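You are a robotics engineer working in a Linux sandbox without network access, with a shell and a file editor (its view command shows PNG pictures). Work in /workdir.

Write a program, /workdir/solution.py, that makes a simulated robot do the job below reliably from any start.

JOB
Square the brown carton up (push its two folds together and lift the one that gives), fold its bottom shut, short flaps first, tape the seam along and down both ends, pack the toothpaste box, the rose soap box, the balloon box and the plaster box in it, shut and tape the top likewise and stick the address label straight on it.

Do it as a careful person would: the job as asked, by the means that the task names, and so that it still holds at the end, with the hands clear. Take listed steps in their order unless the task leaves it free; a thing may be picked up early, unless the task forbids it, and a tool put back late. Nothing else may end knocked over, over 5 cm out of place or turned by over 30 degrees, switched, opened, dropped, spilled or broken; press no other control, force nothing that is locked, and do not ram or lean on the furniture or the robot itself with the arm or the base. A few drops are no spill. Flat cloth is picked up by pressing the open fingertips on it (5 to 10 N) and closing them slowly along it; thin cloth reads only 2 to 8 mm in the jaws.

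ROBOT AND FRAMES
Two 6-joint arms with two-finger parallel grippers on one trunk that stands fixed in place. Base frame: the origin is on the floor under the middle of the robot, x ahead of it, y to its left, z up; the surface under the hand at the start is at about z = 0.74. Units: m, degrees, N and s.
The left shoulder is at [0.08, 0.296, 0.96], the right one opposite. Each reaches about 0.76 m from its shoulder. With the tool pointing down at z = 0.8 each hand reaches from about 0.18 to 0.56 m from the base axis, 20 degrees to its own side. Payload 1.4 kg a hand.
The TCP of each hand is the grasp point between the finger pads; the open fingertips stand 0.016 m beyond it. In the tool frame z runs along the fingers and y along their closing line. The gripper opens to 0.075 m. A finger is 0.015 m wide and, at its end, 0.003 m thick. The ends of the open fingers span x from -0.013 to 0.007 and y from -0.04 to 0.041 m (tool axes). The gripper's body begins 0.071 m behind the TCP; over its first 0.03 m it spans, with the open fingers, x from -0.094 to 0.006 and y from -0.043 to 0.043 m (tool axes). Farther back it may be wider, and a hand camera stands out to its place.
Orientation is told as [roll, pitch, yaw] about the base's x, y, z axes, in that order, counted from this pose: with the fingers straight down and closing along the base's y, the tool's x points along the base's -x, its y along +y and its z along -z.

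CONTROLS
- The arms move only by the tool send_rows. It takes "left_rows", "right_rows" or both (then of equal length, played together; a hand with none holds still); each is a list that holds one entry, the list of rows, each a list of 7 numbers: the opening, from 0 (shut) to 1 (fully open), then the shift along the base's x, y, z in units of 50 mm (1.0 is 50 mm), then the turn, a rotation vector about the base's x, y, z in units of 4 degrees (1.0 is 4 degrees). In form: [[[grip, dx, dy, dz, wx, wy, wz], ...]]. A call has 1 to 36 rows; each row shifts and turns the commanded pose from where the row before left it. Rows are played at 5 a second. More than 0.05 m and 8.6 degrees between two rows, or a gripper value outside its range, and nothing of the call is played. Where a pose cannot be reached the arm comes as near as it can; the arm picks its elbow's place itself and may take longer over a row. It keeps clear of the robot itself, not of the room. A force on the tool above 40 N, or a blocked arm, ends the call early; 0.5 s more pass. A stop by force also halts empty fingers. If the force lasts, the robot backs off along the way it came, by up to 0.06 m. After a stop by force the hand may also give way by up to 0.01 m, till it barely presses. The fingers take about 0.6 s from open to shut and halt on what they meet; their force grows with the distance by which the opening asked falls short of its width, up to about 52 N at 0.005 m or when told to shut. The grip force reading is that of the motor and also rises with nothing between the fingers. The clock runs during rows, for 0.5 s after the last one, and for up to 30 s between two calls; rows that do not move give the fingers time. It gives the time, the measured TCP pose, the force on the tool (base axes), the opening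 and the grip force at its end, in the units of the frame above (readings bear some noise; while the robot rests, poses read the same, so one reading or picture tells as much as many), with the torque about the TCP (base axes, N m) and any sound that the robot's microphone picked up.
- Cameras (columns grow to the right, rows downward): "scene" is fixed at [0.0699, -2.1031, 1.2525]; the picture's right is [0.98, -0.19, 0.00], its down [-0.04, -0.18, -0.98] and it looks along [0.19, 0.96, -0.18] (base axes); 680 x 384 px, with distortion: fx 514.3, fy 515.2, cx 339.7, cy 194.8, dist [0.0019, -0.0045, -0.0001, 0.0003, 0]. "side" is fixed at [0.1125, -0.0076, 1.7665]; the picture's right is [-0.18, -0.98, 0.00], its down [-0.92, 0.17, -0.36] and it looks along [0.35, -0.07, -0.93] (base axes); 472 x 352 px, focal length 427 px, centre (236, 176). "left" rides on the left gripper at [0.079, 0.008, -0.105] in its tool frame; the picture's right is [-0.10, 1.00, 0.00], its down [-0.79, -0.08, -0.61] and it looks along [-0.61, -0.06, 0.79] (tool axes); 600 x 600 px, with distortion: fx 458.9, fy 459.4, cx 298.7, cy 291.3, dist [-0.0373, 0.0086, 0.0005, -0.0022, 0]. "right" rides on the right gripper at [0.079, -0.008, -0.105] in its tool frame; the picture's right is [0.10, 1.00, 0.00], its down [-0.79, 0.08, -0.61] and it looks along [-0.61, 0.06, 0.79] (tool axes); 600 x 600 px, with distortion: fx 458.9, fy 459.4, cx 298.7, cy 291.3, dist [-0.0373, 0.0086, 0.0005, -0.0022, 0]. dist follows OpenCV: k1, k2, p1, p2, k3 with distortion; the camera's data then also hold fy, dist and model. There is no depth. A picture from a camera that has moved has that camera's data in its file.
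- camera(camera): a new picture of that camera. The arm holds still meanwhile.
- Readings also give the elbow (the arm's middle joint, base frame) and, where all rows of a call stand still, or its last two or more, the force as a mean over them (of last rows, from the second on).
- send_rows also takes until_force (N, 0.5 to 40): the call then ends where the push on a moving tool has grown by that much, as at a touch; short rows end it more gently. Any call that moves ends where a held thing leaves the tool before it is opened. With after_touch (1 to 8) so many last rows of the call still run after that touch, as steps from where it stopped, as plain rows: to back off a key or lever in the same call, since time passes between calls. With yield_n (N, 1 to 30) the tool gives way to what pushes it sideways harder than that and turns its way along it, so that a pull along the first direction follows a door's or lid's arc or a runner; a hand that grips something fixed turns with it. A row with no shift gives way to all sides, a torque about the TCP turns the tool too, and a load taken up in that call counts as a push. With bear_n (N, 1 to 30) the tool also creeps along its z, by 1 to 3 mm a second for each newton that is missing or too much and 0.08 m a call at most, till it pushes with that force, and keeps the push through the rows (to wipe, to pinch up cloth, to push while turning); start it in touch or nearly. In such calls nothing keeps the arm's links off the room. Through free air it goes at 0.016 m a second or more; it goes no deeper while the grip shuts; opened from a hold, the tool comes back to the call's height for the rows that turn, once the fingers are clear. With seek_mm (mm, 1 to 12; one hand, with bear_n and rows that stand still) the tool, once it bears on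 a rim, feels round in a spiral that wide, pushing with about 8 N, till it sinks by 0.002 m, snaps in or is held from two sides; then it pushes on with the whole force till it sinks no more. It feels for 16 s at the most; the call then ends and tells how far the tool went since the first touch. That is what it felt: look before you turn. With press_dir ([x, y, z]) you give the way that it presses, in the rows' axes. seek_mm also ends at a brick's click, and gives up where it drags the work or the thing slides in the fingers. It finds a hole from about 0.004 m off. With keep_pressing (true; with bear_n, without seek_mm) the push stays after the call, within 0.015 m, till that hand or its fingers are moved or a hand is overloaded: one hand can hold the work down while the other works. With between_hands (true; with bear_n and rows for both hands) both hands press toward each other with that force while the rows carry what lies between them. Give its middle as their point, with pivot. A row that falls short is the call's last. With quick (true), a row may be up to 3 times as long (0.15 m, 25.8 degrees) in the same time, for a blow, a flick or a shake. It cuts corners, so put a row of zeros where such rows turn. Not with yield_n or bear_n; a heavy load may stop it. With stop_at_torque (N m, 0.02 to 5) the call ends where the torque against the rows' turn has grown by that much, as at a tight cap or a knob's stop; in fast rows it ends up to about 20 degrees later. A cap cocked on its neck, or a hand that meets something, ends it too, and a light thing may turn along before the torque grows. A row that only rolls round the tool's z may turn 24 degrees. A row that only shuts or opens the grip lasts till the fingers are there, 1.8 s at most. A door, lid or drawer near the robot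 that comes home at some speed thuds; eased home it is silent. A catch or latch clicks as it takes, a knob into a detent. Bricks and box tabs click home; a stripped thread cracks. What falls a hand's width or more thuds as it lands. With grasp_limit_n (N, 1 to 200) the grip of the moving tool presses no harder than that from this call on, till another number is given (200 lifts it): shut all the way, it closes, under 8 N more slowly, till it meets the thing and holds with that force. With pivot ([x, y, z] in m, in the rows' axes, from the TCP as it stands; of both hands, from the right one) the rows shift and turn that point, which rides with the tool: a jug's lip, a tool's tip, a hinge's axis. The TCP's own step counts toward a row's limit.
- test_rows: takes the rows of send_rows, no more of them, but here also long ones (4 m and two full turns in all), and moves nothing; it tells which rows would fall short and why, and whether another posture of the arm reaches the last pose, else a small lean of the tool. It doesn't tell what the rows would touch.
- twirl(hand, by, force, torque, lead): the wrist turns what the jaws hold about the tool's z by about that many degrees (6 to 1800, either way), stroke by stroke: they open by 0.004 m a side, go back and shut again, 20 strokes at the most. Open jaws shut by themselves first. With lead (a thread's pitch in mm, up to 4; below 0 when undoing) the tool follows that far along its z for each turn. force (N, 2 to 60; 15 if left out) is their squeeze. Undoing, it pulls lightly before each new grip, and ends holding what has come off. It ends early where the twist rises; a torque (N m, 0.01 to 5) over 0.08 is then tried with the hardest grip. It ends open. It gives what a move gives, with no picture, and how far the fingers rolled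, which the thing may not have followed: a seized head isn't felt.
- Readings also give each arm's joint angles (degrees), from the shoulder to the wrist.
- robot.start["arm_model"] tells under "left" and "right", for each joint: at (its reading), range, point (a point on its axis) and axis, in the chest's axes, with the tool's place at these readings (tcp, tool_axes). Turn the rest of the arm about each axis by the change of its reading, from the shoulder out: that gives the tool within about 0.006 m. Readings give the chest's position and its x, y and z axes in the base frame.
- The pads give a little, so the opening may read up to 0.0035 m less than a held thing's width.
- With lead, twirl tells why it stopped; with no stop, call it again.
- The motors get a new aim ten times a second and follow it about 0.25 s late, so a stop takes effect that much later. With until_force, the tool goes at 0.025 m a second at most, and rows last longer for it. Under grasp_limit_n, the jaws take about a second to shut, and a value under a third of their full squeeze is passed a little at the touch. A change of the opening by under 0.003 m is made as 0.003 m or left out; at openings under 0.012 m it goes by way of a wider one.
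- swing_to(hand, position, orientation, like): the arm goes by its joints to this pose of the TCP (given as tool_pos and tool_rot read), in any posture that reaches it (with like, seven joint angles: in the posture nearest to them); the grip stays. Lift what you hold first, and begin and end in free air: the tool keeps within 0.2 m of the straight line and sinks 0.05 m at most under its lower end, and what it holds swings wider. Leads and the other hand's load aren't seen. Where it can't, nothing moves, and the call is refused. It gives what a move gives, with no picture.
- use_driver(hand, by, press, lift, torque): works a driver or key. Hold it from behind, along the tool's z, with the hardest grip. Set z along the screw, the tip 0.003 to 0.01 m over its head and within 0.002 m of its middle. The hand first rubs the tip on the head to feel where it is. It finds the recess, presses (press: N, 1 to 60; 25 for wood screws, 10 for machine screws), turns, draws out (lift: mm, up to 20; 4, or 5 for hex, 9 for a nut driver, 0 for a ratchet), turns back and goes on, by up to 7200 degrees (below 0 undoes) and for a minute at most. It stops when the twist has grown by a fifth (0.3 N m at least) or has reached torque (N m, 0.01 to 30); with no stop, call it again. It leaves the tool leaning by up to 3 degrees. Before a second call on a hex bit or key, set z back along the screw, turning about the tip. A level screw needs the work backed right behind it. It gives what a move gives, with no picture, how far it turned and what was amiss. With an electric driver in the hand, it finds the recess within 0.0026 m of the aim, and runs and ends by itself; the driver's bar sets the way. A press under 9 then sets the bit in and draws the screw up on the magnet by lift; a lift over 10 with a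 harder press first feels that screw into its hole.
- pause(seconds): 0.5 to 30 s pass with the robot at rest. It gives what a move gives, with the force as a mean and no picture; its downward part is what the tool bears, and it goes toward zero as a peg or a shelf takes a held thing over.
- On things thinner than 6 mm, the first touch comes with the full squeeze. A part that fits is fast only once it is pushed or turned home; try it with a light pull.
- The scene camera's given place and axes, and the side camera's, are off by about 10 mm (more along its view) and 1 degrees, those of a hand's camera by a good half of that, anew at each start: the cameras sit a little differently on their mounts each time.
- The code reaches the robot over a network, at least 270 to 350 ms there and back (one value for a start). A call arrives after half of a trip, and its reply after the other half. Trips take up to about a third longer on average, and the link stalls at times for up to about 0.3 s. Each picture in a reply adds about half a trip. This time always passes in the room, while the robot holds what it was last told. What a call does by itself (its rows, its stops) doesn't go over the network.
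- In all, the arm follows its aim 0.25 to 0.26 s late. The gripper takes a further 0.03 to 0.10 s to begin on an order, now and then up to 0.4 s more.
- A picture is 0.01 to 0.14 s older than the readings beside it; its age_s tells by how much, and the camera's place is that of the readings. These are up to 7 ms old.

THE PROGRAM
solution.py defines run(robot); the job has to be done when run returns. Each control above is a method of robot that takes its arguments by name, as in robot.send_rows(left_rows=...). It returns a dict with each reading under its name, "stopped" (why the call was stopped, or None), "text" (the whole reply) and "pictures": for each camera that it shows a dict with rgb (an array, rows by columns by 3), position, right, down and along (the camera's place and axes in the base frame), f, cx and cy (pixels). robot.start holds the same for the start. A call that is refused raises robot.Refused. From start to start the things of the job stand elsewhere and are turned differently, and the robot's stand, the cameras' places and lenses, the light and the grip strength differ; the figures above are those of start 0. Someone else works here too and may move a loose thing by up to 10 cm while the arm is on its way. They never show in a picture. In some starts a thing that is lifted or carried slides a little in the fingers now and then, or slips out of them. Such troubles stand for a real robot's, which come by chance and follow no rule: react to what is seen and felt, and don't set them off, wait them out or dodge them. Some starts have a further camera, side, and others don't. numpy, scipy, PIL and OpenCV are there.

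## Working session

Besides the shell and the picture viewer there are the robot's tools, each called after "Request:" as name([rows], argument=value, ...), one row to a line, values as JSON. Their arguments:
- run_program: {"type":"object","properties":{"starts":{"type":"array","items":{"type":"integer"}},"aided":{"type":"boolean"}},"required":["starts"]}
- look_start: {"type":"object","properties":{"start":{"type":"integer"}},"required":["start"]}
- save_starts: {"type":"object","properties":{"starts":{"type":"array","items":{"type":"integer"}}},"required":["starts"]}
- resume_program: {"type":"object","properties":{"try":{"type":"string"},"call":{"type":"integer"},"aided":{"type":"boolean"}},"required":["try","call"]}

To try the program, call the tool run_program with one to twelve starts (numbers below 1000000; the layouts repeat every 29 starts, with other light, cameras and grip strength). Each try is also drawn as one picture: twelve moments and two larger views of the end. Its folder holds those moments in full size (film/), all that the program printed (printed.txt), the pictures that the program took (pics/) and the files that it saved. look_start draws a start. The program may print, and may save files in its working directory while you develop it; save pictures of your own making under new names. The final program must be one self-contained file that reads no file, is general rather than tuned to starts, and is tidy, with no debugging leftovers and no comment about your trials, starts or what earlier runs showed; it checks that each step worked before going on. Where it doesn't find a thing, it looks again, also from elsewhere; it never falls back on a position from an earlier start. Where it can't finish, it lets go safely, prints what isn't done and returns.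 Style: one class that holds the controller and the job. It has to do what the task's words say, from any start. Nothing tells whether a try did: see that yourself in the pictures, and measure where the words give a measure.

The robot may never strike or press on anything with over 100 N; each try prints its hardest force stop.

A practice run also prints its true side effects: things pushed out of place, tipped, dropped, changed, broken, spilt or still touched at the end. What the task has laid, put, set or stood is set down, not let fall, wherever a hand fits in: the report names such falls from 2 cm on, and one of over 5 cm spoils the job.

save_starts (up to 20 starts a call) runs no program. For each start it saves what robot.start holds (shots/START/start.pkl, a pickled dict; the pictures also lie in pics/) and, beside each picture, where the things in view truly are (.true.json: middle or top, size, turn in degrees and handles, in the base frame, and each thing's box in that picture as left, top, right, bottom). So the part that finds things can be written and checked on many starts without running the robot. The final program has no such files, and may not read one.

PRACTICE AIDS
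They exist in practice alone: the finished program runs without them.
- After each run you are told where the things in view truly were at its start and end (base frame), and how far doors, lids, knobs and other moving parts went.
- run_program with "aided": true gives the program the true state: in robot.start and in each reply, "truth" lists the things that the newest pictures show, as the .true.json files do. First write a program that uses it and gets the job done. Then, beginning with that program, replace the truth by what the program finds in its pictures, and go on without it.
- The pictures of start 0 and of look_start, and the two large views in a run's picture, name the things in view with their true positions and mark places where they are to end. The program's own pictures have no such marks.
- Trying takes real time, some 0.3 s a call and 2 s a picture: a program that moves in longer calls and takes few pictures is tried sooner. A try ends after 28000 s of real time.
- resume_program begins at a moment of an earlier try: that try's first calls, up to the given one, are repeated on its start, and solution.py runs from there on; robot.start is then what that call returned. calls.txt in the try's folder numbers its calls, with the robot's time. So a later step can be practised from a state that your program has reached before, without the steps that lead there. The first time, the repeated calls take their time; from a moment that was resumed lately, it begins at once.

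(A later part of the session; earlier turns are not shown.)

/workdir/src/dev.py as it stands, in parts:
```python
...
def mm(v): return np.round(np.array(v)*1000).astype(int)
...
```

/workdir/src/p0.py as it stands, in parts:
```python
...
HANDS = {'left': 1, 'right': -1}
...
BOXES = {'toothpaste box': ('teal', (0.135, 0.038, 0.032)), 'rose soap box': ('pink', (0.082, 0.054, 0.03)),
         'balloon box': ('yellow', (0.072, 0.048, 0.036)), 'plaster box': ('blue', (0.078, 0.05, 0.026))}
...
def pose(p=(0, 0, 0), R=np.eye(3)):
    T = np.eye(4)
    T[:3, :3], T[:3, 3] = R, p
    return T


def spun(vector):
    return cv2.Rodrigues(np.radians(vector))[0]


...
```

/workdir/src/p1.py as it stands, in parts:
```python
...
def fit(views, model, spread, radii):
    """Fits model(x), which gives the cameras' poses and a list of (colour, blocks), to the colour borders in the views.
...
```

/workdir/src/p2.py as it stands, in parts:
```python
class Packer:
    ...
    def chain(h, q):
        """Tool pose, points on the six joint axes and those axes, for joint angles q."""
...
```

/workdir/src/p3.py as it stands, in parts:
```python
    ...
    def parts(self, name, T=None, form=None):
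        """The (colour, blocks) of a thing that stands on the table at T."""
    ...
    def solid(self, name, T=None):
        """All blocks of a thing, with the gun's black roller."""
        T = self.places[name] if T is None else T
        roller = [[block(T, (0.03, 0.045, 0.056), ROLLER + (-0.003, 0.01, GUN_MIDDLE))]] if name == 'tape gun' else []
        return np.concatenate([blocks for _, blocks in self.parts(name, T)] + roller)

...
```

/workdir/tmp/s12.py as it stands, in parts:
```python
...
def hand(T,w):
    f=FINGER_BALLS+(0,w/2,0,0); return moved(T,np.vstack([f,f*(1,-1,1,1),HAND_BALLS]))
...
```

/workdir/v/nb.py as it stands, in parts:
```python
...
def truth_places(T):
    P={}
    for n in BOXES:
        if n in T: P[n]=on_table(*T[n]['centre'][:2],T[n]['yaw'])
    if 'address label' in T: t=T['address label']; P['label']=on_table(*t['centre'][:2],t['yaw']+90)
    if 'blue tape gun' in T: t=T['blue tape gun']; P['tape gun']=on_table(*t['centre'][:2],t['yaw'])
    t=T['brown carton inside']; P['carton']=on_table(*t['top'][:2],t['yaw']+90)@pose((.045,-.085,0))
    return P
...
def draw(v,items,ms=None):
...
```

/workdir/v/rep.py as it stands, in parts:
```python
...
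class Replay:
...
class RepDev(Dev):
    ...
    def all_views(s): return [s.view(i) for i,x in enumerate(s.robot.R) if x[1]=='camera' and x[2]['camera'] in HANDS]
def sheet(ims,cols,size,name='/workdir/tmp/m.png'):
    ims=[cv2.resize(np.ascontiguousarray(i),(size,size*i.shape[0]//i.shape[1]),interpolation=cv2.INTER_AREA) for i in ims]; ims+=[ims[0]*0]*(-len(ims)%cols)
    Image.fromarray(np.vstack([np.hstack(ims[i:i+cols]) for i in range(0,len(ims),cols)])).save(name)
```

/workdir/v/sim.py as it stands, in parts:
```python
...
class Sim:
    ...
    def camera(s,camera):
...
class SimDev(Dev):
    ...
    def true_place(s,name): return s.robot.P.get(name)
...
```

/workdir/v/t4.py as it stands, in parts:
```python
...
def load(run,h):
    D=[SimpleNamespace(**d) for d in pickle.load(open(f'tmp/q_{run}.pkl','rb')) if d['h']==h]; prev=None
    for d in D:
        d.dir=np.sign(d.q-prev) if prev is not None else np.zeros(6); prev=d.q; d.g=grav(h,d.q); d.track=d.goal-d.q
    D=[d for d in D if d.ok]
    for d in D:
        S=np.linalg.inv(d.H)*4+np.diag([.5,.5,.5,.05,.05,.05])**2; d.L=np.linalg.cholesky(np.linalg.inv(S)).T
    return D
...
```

View /workdir/tmp/m3.png

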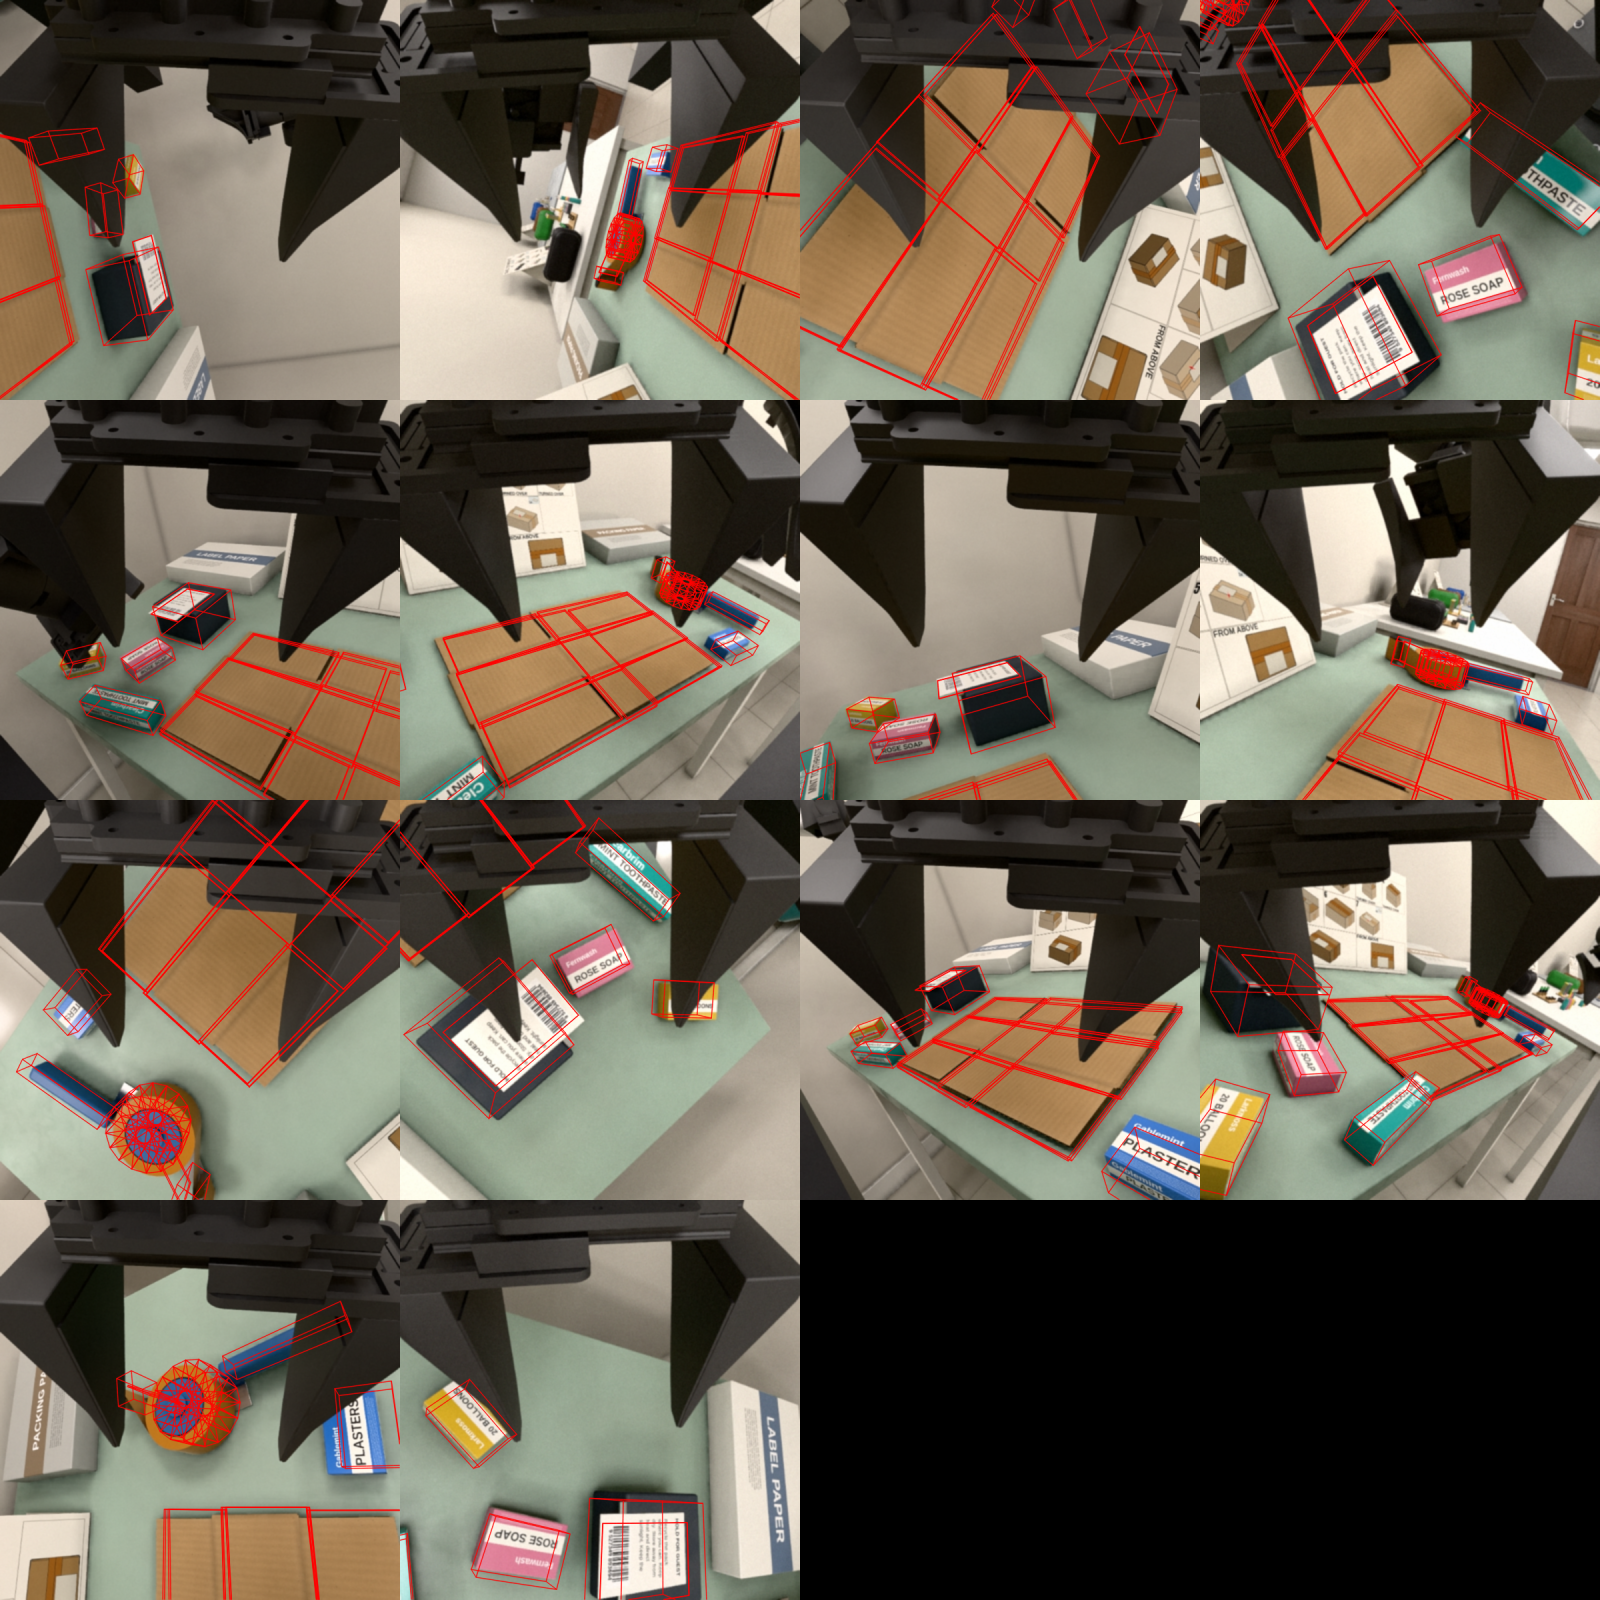

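```bash
cd /workdir && cat > tmp/r2.py <<'EOF'
exec(open('/workdir/v/rep.py').read())
OUT={}
for k in (3,5,28):
    c=RepDev(Replay(f'064_start{k}')); V=c.all_views(); T=c.robot.truth
    P={n:c.true_place(n) for n in ['carton','label','tape gun',*BOXES]}
    P['carton']=truth_places(T)['carton']; print('carton two ways',mm(P['carton'][:2,3]),mm(c.true_place('carton')[:2,3]))
    def unpack(x):
        arms=x[:24].reshape(2,12); return {h:a[:6] for h,a in zip(HANDS,arms)},{h:pose(a[6:9],spun(a[9:])) for h,a in zip(HANDS,arms)}
    def model(x):
        o,m=unpack(x); return [c.chain(v.hand,v.angles+o[v.hand])[0]@c.lens[v.hand].mount@m[v.hand] for v in V],[p for n in P if n not in('tape gun','balloon box') for p in c.parts(n,P[n])]
    arm=[0.8,0.8,0.8,2.5,2.5,2.5,0.004,0.004,0.008,0.5,0.5,0.5]
    x,d,n=fit(V,model,2*arm,(60,40,25,15,8,6,4,3)); print(k,n,x[:6],mm(x[6:9]),x[9:12],'|',x[12:18],mm(x[18:21]),x[21:])
    for v,cam in zip(V,model(x)[0]): v.camera=cam
    OUT[k]=(V,P,x,c.lens)
pickle.dump(OUT,open('tmp/ref064.pkl','wb'))
V,P,x,_=OUT[3]
sheet([draw(V[i],[c.solid(n,P.get(n)) for n in P if n!='tape gun']) for i in (3,8,10,12)],2,600)
EOF
python3 tmp/r2.py
```

```text
carton two ways [450 -90] [450 -90]
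3 2637 [-0.3 -0.2 -0.6 -0.3  0.1  1.4] [-2 -1 -8] [0.2 0.1 0.1] | [ 1.3 -1.3  1.4 -4.1  1.9  2.5] [ -5  13 -11] [-0.6  0.3  0.6]
carton two ways [387  72] [386  72]
5 2295 [ 0.3 -0.6 -0.  -1.4  1.4  3.6] [7 4 5] [ 0.7 -0.3 -0.7] | [ 0.6 -0.2 -0.4 -1.3  1.5 -1.8] [  7   2 -18] [ 0.4  0.1 -0.3]
carton two ways [524  94] [525  95]
28 2488 [-0.8 -0.1 -1.4  0.4 -2.2 -2.7] [ 1 -2  0] [-0.1  0.4  0.4] | [-1.3  0.  -0.4  1.6 -2.  -1.8] [-4  0 13] [0.3 0.1 0.1]
```

View /workdir/tmp/m.png

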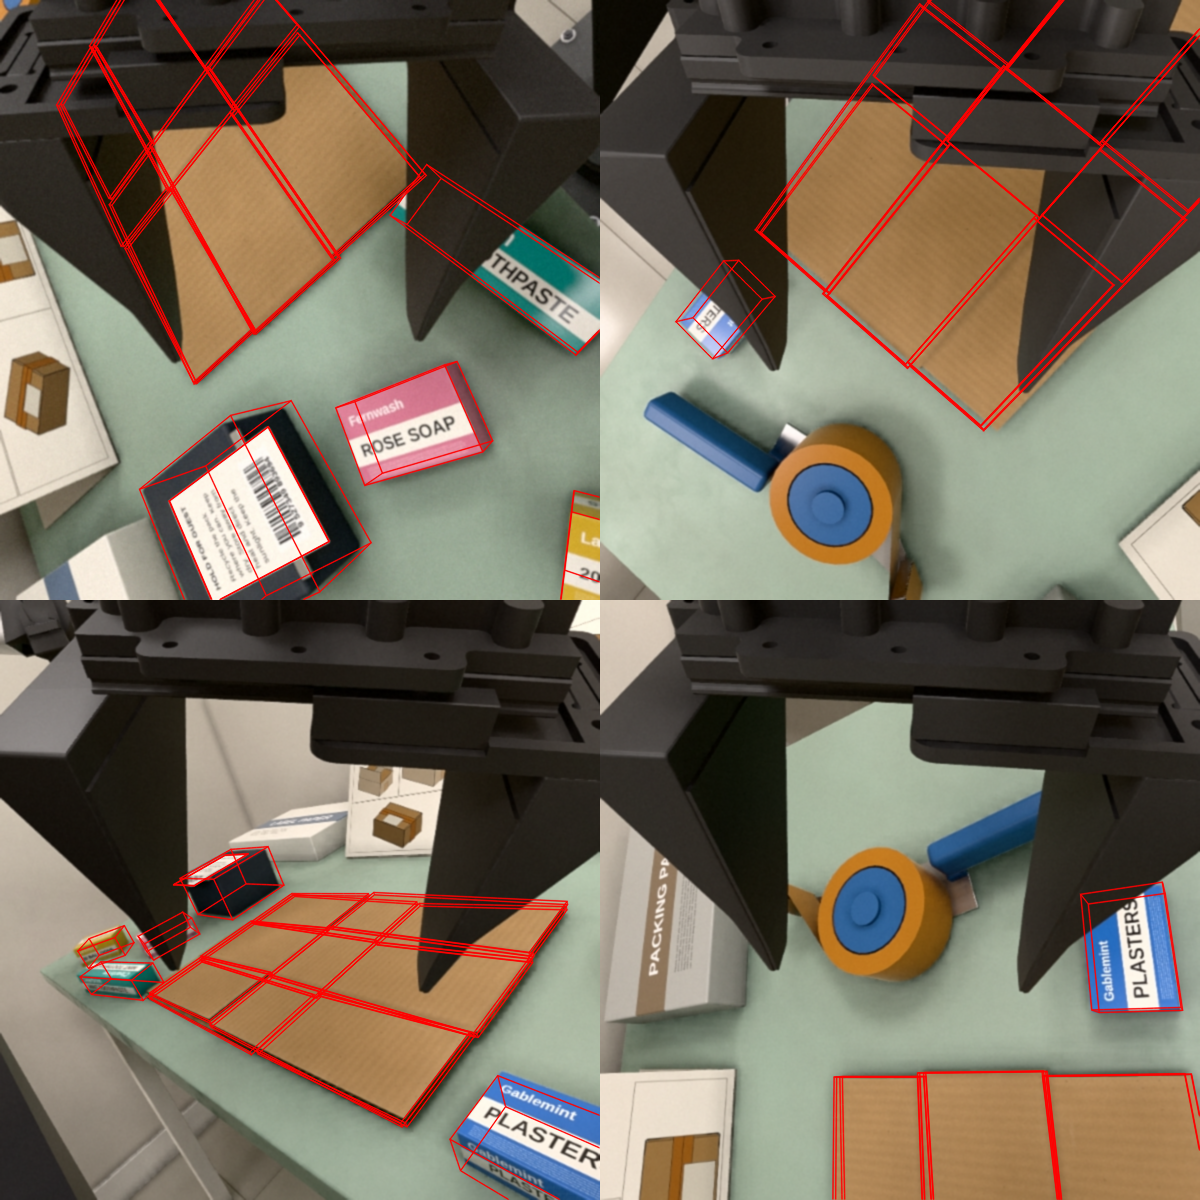

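```bash
cd /workdir && cat > tmp/r3.py <<'EOF'
exec(open('/workdir/v/rep.py').read())
OUT=pickle.load(open('tmp/ref064.pkl','rb'))
for k in (3,5,28):
    V,P,x,lens=OUT[k]; c=RepDev(Replay(f'064_start{k}'))
    parts=[p for n in P if n not in('tape gun','balloon box') for p in c.parts(n,P[n])]
    for i,v in enumerate(V):
        y,d,n=fit([v],lambda y:([v.camera@pose(y[:3],spun(y[3:]))],parts),[.01]*3+[1.5]*3,(25,15,8,6,4,3))
        _,_,n0=fit([v],lambda y:([v.camera],parts),[1],(3,))
        print(k,i,v.hand[0],n0,n,mm(y[:3]),y[3:].round(1),'sd',mm(d[:3]),d[3:].round(1))
EOF
python3 tmp/r3.py
```

```text
3 0 r 4 133 [1 1 3] [ 0.6 -1.  -0.7] sd [3 5 2] [0.5 0.4 0.4]
3 1 l 19 123 [1 3 4] [-0.3 -0.1  0.2] sd [3 3 3] [0.2 0.3 0.5]
3 2 r 131 148 [ 3 -1  1] [ 0.  -0.4  0.4] sd [6 2 1] [0.3 0.8 0.3]
3 3 l 106 132 [1 6 1] [ 1.1 -0.2  0.4] sd [2 2 1] [0.4 0.4 0.2]
3 4 r 85 264 [ 9  2 -3] [ 0.5 -0.4  0.3] sd [3 3 2] [0.3 0.3 0.1]
3 5 l 252 327 [ 0 -3  0] [-0.2 -0.1  0.6] sd [2 2 1] [0.2 0.2 0.1]
3 6 r 89 118 [10 -7  1] [-0.8 -0.8 -0.4] sd [4 3 2] [0.4 0.5 0.3]
3 7 l 152 160 [-3  0  1] [-0.  -0.   0.6] sd [2 2 3] [0.3 0.2 0.3]
3 8 r 1 119 [10 -3  8] [-0.3 -0.2  0.2] sd [5 6 1] [0.9 0.7 0.2]
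3 9 l 93 100 [-5  4 -1] [ 0.6  0.8 -0.4] sd [3 3 1] [0.4 0.5 0.3]
3 10 r 142 256 [11 -5 -4] [-0.6 -1.3 -0.6] sd [2 2 1] [0.2 0.2 0.1]
3 11 l 252 302 [ 0 -1 -1] [-0.2 -0.1  0.5] sd [1 2 2] [0.2 0.2 0.2]
3 12 r 101 122 [ 1  1 -1] [-0.1 -0.2  0.3] sd [4 5 3] [0.8 0.7 0.4]
3 13 l 53 56 [ 2 -2 -2] [-0.3 -0.5 -0. ] sd [5 5 3] [0.8 0.8 0.5]
3 14 r 129 161 [-1  2 -4] [0.1 0.1 0.1] sd [3 3 3] [0.4 0.4 0.2]
3 15 l 26 50 [ 0  0 -2] [ 0.1  0.2 -0.2] sd [7 6 6] [0.9 1.  0.6]
3 16 l 69 143 [ 8  0 -4] [-0.1 -1.1 -0.9] sd [4 2 2] [0.3 0.5 0.3]
3 17 r 138 149 [ 2  3 -4] [ 0.1 -0.1  0.1] sd [7 6 4] [0.7 0.8 0.2]
3 18 l 140 159 [-1 -3 -4] [-0.5 -0.  -0.2] sd [3 3 3] [0.4 0.4 0.2]
3 19 l 149 325 [-3  4  0] [0.5 0.4 0.3] sd [1 1 1] [0.2 0.2 0.1]
3 20 r 29 79 [-1  4 -2] [-0.1  0.3  0.3] sd [7 6 4] [0.8 1.  0.3]
3 21 l 217 224 [ 4 -2  2] [-0.3 -0.5  0. ] sd [2 2 1] [0.2 0.2 0.1]
3 22 r 124 137 [ 1  0 -2] [ 0.  -0.1  0.1] sd [6 5 2] [0.6 0.9 0.2]
3 23 l 142 145 [ 3 -3 -1] [-0.5 -0.5 -0.2] sd [3 3 3] [0.5 0.5 0.2]
3 24 r 0 144 [-1 -3  2] [ 0.4 -0.3  0.3] sd [5 3 1] [0.4 0.6 0.2]
5 0 r 91 141 [-4  1  6] [0.3 0.3 0.2] sd [2 3 3] [0.2 0.2 0.3]
5 1 l 26 40 [0 1 0] [-0.1  0.2 -0.1] sd [ 7  7 10] [0.7 0.8 1. ]
5 2 r 56 62 [-1  3  0] [0.5 0.2 0.1] sd [4 5 2] [0.8 0.7 0.4]
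5 3 l 129 140 [1 2 2] [ 0.4 -0.   0.1] sd [7 3 5] [0.3 1.  0.3]
5 4 r 272 276 [ 1 -2  2] [-0.1 -0.1 -0.2] sd [2 3 1] [0.3 0.2 0.1]
5 5 l 111 141 [-4 -1 -2] [-0.   0.1  0.7] sd [5 4 2] [0.5 0.6 0.3]
5 6 r 163 163 [-2  1  4] [ 0.1  0.4 -0.2] sd [2 3 3] [0.3 0.3 0.2]
5 7 l 19 41 [-6 -1  4] [0.1 0.2 0.5] sd [5 6 6] [0.8 0.7 0.6]
5 8 r 23 28 [-2 -1  5] [ 0.2 -0.3  0.7] sd [7 7 7] [1.  1.  0.8]
5 9 l 147 176 [-4  7  0] [ 1.   0.4 -0.3] sd [3 3 2] [0.4 0.4 0.1]
5 10 r 265 310 [-4 -5 -2] [-0.5  0.4 -0.1] sd [2 2 2] [0.2 0.1 0.2]
5 11 l 179 247 [ 3  0 -4] [-0.1 -0.4  0.6] sd [2 2 1] [0.2 0.2 0.1]
5 12 r 0 8 [-1  0 -1] [ 0.  -0.2 -0. ] sd [8 9 9] [1.4 1.2 1.3]
5 13 l 103 109 [ 3  1 -1] [-0.1 -0.6  0. ] sd [4 3 2] [0.5 0.7 0.2]
5 14 r 50 60 [-2 -2  2] [-0.1 -0.1  0.4] sd [7 7 5] [0.9 0.9 0.5]
5 15 l 149 185 [ 6  4 -2] [ 0.5 -1.   0. ] sd [3 2 2] [0.3 0.4 0.2]
5 16 r 106 116 [ 4 -5  0] [-0.6 -0.4  0.1] sd [4 3 3] [0.4 0.5 0.4]
5 17 l 162 200 [-3  0 -2] [ 0.2  0.5 -0. ] sd [2 4 1] [0.6 0.3 0.1]
5 18 r 62 94 [ 0  0 -4] [ 0.  -0.3  0.4] sd [3 5 3] [0.8 0.5 0.4]
5 19 l 181 201 [ 1  1 -3] [ 0.1 -0.1 -0.2] sd [2 2 1] [0.3 0.2 0.1]
28 0 r 210 240 [ 4 -8  1] [-0.7 -0.3 -0.1] sd [2 2 2] [0.2 0.2 0.2]
28 1 l 32 60 [ 2  4 -3] [-0.1 -0.2  0.4] sd [7 6 7] [0.7 1.  0.5]
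28 2 r 90 123 [-1 -2 -5] [-0.1  0.1 -0.1] sd [2 4 3] [0.6 0.4 0.2]
28 3 l 70 187 [-2 -1  3] [-0.1 -0.3  0.7] sd [5 2 3] [0.5 0.6 0.3]
28 4 r 290 336 [ 8  0 -1] [ 0.  -0.7 -0.6] sd [2 2 1] [0.2 0.2 0.1]
28 5 l 73 133 [ 0 -2 -4] [0.  0.  0.4] sd [6 5 5] [0.5 0.6 0.3]
28 6 r 268 274 [0 0 0] [ 0.   0.1 -0. ] sd [2 1 2] [0.2 0.2 0.2]
28 7 l 39 68 [ 1 -2  6] [ 0.3 -0.1  0.6] sd [5 4 3] [0.7 0.7 0.4]
28 8 r 5 24 [-2 -4 -4] [ 0.3 -0.6  0.1] sd [6 6 6] [1.1 1.1 1.2]
28 9 l 186 240 [6 7 6] [ 1.2 -0.6 -0.6] sd [3 4 1] [0.5 0.4 0.1]
28 10 r 160 249 [3 4 1] [ 0.3 -0.2 -0.6] sd [2 2 3] [0.2 0.2 0.2]
28 11 l 141 189 [10 -3 -2] [-0.2 -1.2  0.4] sd [2 3 2] [0.2 0.2 0.2]
28 12 r 0 15 [ 6 -1 -1] [0.3 0.7 0.4] sd [7 7 8] [1.1 1.2 1.2]
28 13 l 177 194 [3 4 3] [ 0.7 -0.4 -0.5] sd [3 3 1] [0.3 0.4 0.1]
28 14 r 1 22 [ 4 -3  1] [0.3 0.4 0.3] sd [7 7 8] [1.  1.1 1.2]
28 15 l 209 287 [4 5 9] [ 1.  -0.3  0.5] sd [1 2 1] [0.2 0.2 0.1]
28 16 r 36 141 [ 2  3 -3] [-0.2 -0.6 -0.5] sd [4 3 7] [0.3 0.4 0.2]
28 17 l 217 274 [-2 -6  4] [-0.8  0.  -0.2] sd [3 2 1] [0.2 0.4 0.1]
28 18 r 102 149 [-2  4 -1] [ 0.1  0.1 -0.1] sd [5 3 3] [0.4 0.6 0.3]
28 19 l 143 232 [ 5 -1  2] [-0.1 -0.4 -0.3] sd [2 2 2] [0.3 0.2 0.2]
```

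```bash
cd /workdir && cat tmp/cal.py | head -30; cat v/base.py | head -40; ls runs/062_start0 ; ls v/*.py | xargs wc -l; cat v/t5.py | head -50
```

```text
exec(''.join(open(f).read() for f in ('src/p0.py','src/p1.py','dev/off.py')))
import sys; sys.path.insert(0,'dev'); from cam import proj
S=np.array(list(itertools.product((-.5,.5),repeat=3)))
def corners(t,yaw,dims):
    n=t['name']
    if n.endswith(' box') or 'label' in n or n=='brown carton': return apply(pose(t['centre'])@turn(Z,t['yaw']),S*t['size'])
    if 'carton' in n and 'now' in t:
        long='front' in n or 'back' in n; sz=(dims[0 if long else 1] if 'flap' in n else dims[2 if long else 3],dims[4] if 'flap' in n else .101,.0035)
        return apply(pose(t['centre'])@turn(Z,yaw)@turn(Y,0 if long else (2 if 'left' in n else 2)),S*sz)
def load(run):
    am,data=pickle.load(open(f'runs/{run}/cal.pkl','rb')); out=[]
    for d in data:
        yaw=[t for t in d['truth'] if 'inside' in t['name']][0]['yaw'] if any('inside' in t['name'] for t in d['truth']) else yaw
        d['yaw']=yaw; d['T']=[t for t in d['truth'] if 'box' in t and corners(t,yaw,[1]*5) is not None]
        q=np.array(d['reading'][d['h']+'_joint angles']); d['q']=np.delete(q,2)
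        R=Rotation.from_euler('xyz',d['reading'][d['h']+'_tool_rot'],degrees=True).as_matrix(); d['tool']=pose(d['reading'][d['h']+'_tool_pos'],R@np.diag([-1,1,-1]))
        c=d['cam']; d['K']=pose(c['position'],Rotation.from_matrix(np.array([c['right'],c['down'],c['along']]).T).as_matrix()); out.append(d)
    return am,out
DIMS=[.238,.164,.24,.17,.085]
def resid(d,K,dims=DIMS):
    c=dict(d['cam'],position=K[:3,3],right=K[:3,0],down=K[:3,1],along=K[:3,2]); r=[]
    for t in d['T']:
        b=np.array(t['box'],float)
        if b.min()<0 or b.max()>599: continue
        uv=proj(c,corners(t,d['yaw'],dims)); r+=list(np.r_[uv.min(0),uv.max(0)]-b)
    return np.array(r)
def delta(p): return pose(p[:3]/1000,Rotation.from_rotvec(p[3:6],degrees=True).as_matrix())
if __name__=='__main__':
  am,D=load(sys.argv[1])
  for h in HANDS:
exec(''.join(open(f).read() for f in ('src/p0.py','src/p1.py','dev/off.py','v/vis.py')))
from PIL import Image
import sys,time
np.set_printoptions(suppress=True,linewidth=170,precision=2)
I4=np.eye(4)
SIZES={'toothpaste box':('teal',(.135,.038,.032)),'rose soap box':('pink',(.082,.054,.03)),'balloon box':('yellow',(.072,.048,.036)),'plaster box':('blue',(.078,.05,.026))}
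def flat(d=np.zeros(8)):
    # frame: x = -u (truth yaw), origin on the table under the front wall's centre
    def slab(x0,x1,w,z0,z1): 
        return block(pose(((x0+x1)/2,0,(z0+z1)/2))@turn(Y,-np.degrees((z1-z0)/(x1-x0))),(x1-x0,w,.004))
    return np.array([slab(-.121-d[0],.291+d[1],.102+d[2],.002,.002+.003),slab(-.121-d[0],.291+d[1],.102+d[2],.007+d[3],.012+d[4]),
        slab(-.118-d[5],.288+d[6],.272+d[7],.002,.005),slab(-.118-d[5],.288+d[6],.272+d[7],.007+d[3],.012+d[4])])
def delta(p): return pose(np.asarray(p[:3])/1000,Rotation.from_rotvec(p[3:6],degrees=True).as_matrix())
def undelta(T): return np.r_[T[:3,3]*1000,Rotation.from_matrix(T[:3,:3]).as_rotvec(degrees=True)]
def loadcal(run):
    am,data=pickle.load(open(f'runs/{run}/cal.pkl','rb'))
    fs=[f for f in sorted(glob.glob(f'runs/{run}/pics/*.png')) if ('left' in f or 'right' in f) and '/000_' not in f]
    T={}; V=[]
    for d,f in zip(data,fs):
        for t in d['truth']: T[t['name']]=t
        v=develop(dict(d['cam'],rgb=np.array(Image.open(f).convert('RGB')))); v.h=h=d['h']; v.file=f
        v.q=np.delete(d['reading'][h+'_joint angles'],2); v.goal=d['goal']
        R=Rotation.from_euler('xyz',d['reading'][h+'_tool_rot'],degrees=True).as_matrix(); v.tool=pose(d['reading'][h+'_tool_pos'],R@np.diag([-1,1,-1])); V.append(v)
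    return T,V
def draw(v,K,items,name=None,ms=None):
    im=np.clip(v.rgb,0,255).astype(np.uint8).copy()
    for i,blocks in enumerate(items):
        for B in inverse(K)@blocks:
            for e in CUBE_EDGES:
                P=project(v,apply(B,e[0]+np.linspace(0,1,12)[:,None]*(e[1]-e[0])))
                for a,b in zip(P,P[1:]):
                    if min(a.min(),b.min())>-90: cv2.line(im,tuple((a*16).astype(int)),tuple((b*16).astype(int)),(255,0,0),1,cv2.LINE_AA,4)
        if ms:
            P=placed(inverse(K)@blocks,*ms[i][:2]); P=P-ms[i][2]*(P*ms[i][2]).sum(1,keepdims=True)
            for p in project(v,P): cv2.circle(im,tuple((p*16).astype(int)),20,(0,0,255),-1,cv2.LINE_AA,4)
    if name: Image.fromarray(im).save(name)
    return im
PAL={'teal':(0,160,160),'pink':(255,100,180),'yellow':(255,255,0),'blue':(0,0,255),'brown':(150,100,50),'orange':(255,128,0),'green':(100,200,100),'white':(255,255,255),'dark':(0,0,0)}
def classes(v):
    im=np.full(v.rgb.shape,128,np.uint8)
cal.pkl
calls.txt
film
film.png
pics
printed.txt
solution.py
state.pkl
   42 v/base.py
   56 v/design.py
   14 v/lay.py
   29 v/nb.py
   39 v/rep.py
   65 v/sim.py
    6 v/t1.py
   31 v/t2.py
   19 v/t3.py
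   36 v/t4.py
    7 v/t5.py
   33 v/t6.py
   25 v/t7.py
    8 v/t8.py
   19 v/t9.py
  117 v/vis.py
  546 total
exec(open('v/t4.py').read().split("if __name__")[0])
B0['base']=OPT['base']
for run in sys.argv[1:]:
    for h in HANDS:
        D=load(run,h); print(run,h,len(D)); fit(D,h,B0)
        for k in ('sag','gsign','dir','gain'): fit(D,h,dict(B0,**{k:OPT[k]}),False)
        f,E=fit(D,h,dict(B0,**{k:OPT[k] for k in ('sag','gsign','dir')}),False); print('     sag',f.x[18:24],'gs',f.x[24:30],'dir',f.x[30:])
```

```bash
cd /workdir && cat v/t3.py v/t4.py; ls tmp/*.pkl
```

```text
exec(open('v/t2.py').read().split("if __name__")[0])
run=sys.argv[1]; T,V=loadcal(run); W0=world(T); P=pickle.load(open(f'tmp/fit_{run}.pkl','rb')); nW=len(W0)
def wd(s):
    return [(col,Pz@pose((s[3*i]/1000,s[3*i+1]/1000,0))@turn(Z,s[3*i+2]),flat(s[3*nW:]/1000) if i==0 else B) for i,(col,Pz,B) in enumerate(W0)]
s=np.zeros(3*nW+8); prior=np.r_[np.tile([.4,.4,.3],nW),[3]*8]
for v in V: v.p=P[v.file]; v.M=inverse(v.tool)@v.camera
def res(v,p,W): Ki=inverse(v.tool@delta(p)@v.M); return np.concatenate([misses(Ki@Pz@B,m) for (col,Pz,B),m in zip(W,v.ms)])
for it in range(5):
    W=wd(s); Ws=[wd(s+.01*e) for e in np.eye(len(s))]; A=np.diag(1/prior**2)*10; b=-A@s; good=[]
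    for v in V:
        Ki=inverse(v.tool@delta(v.p)@v.M); v.ms=[edges(v,Ki@Pz@B,col,3) for col,Pz,B in W]; r=res(v,v.p,W); v.ok=False
        if len(r)<60: continue
        w=1/np.sqrt(1+(r/.7)**2); Jp=np.array([(res(v,v.p+.01*e,W)-r)/.01*w for e in np.eye(6)]).T; Js=np.array([(res(v,v.p,Wk)-r)/.01*w for Wk in Ws]).T
        v.H=Jp.T@Jp; Hi=np.linalg.inv(v.H+np.diag([.01]*3+[.1]*3)); v.sd=np.sqrt(np.diag(Hi)); v.med=np.median(np.abs(r)); v.ok=v.sd[3:].max()<.3 and v.med<.9
        if v.ok: A+=Js.T@Js-Js.T@Jp@Hi@Jp.T@Js; b-=Js.T@(r*w)-Js.T@Jp@Hi@Jp.T@(r*w); good.append((v,Hi,Jp,Js,r*w))
    ds=np.linalg.solve(A,b); s+=ds
    for v,Hi,Jp,Js,r in good: v.p=v.p-Hi@Jp.T@(r+Js@ds)
print(run,len(good),'med',np.median([v.med for v,*_ in good]),s[:3*nW],'dims',s[3*nW:])
pickle.dump([{k:getattr(v,k,None) for k in ('h','q','goal','tool','M','p','H','ok')} for v in V],open(f'tmp/q_{run}.pkl','wb'))
exec(open('v/base.py').read())
chain=Packer.chain
def grav(h,q):
    T,pts,ax=chain(h,q); 
    cm=[(pts[1]+pts[2])/2,(pts[2]+pts[3])/2,(pts[3]+pts[4])/2,apply(T,[-.035,0,-.11])]; m=[1.5,1.0,.4,.8]; first=[1,2,3,5]
    return np.array([sum(np.cross(c-pts[j],-9.8*mm*Z)@ax[j] for c,mm,f in zip(cm,m,first) if f>=j) for j in range(6)])
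def load(run,h):
    D=[SimpleNamespace(**d) for d in pickle.load(open(f'tmp/q_{run}.pkl','rb')) if d['h']==h]; prev=None
    for d in D:
        d.dir=np.sign(d.q-prev) if prev is not None else np.zeros(6); prev=d.q; d.g=grav(h,d.q); d.track=d.goal-d.q
    D=[d for d in D if d.ok]
    for d in D:
        S=np.linalg.inv(d.H)*4+np.diag([.5,.5,.5,.05,.05,.05])**2; d.L=np.linalg.cholesky(np.linalg.inv(S)).T
    return D
def fit(D,h,terms,show=True):
    names=[]; pri=[]
    for t,(n,s) in terms.items(): names.append((t,len(pri),n)); pri+=list(np.broadcast_to(s,n))
    pri=np.array(pri,float)
    def pred(x,d):
        g={t:x[i:i+n] for t,i,n in names}; z=np.zeros(6)
        dq=g.get('off',z)+g.get('sag',z)*d.g+g.get('gsign',z)*np.tanh(d.g/.03)+g.get('dir',z)*d.dir+g.get('gain',z)*(d.q-[10,10,110,45,80,0])/57+g.get('sin',z)*sin(d.q)+g.get('cos',z)*cos(d.q)+g.get('track',z)*d.track
        B=pose((.06,.3*HANDS[h],.96)); T=B@delta(g.get('base',z))@inverse(B)@chain(h,d.q+dq)[0]
        return undelta(inverse(chain(h,d.q)[0])@T@d.M@delta(g['mount'])@inverse(d.M))
    f=least_squares(lambda x: np.r_[np.concatenate([d.L@(pred(x,d)-d.p) for d in D]),x/pri],np.zeros(len(pri)),loss='soft_l1',f_scale=2)
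    E=np.array([pred(f.x,d)-d.p for d in D]); r=f.fun[:-len(pri)]
    print(f"  {'+'.join(list(terms)[2:]):24s} chi {np.sqrt(np.mean(r**2)):.2f} cost {f.cost:.0f} med",np.median(np.abs(E),0))
    if show:
        for t,i,n in names: print('       ',t,f.x[i:i+n])
    return f,E
B0={'off':(6,3),'mount':(6,[6,6,6,.7,.7,.7])}
OPT={'sag':(6,[1,.5,.5,2,2,2]),'gsign':(6,1),'dir':(6,1),'gain':(6,2),'base':(6,[5,5,5,1,1,1]),'track':(6,1),'sin':(6,2),'cos':(6,2)}
if __name__=='__main__':
  for run in sys.argv[1:]:
    for h in HANDS:
        D=load(run,h); print(run,h,len(D)); fit(D,h,B0)
        for k in ('sag','gsign','dir','gain','base','track'): fit(D,h,dict(B0,**{k:OPT[k]}),False)
tmp/fit_062_start0.pkl
tmp/fit_062_start3.pkl
tmp/fit_062_start8.pkl
tmp/lay2.pkl
tmp/layouts.pkl
tmp/q_062_start0.pkl
tmp/q_062_start3.pkl
tmp/q_062_start8.pkl
tmp/ref064.pkl
```

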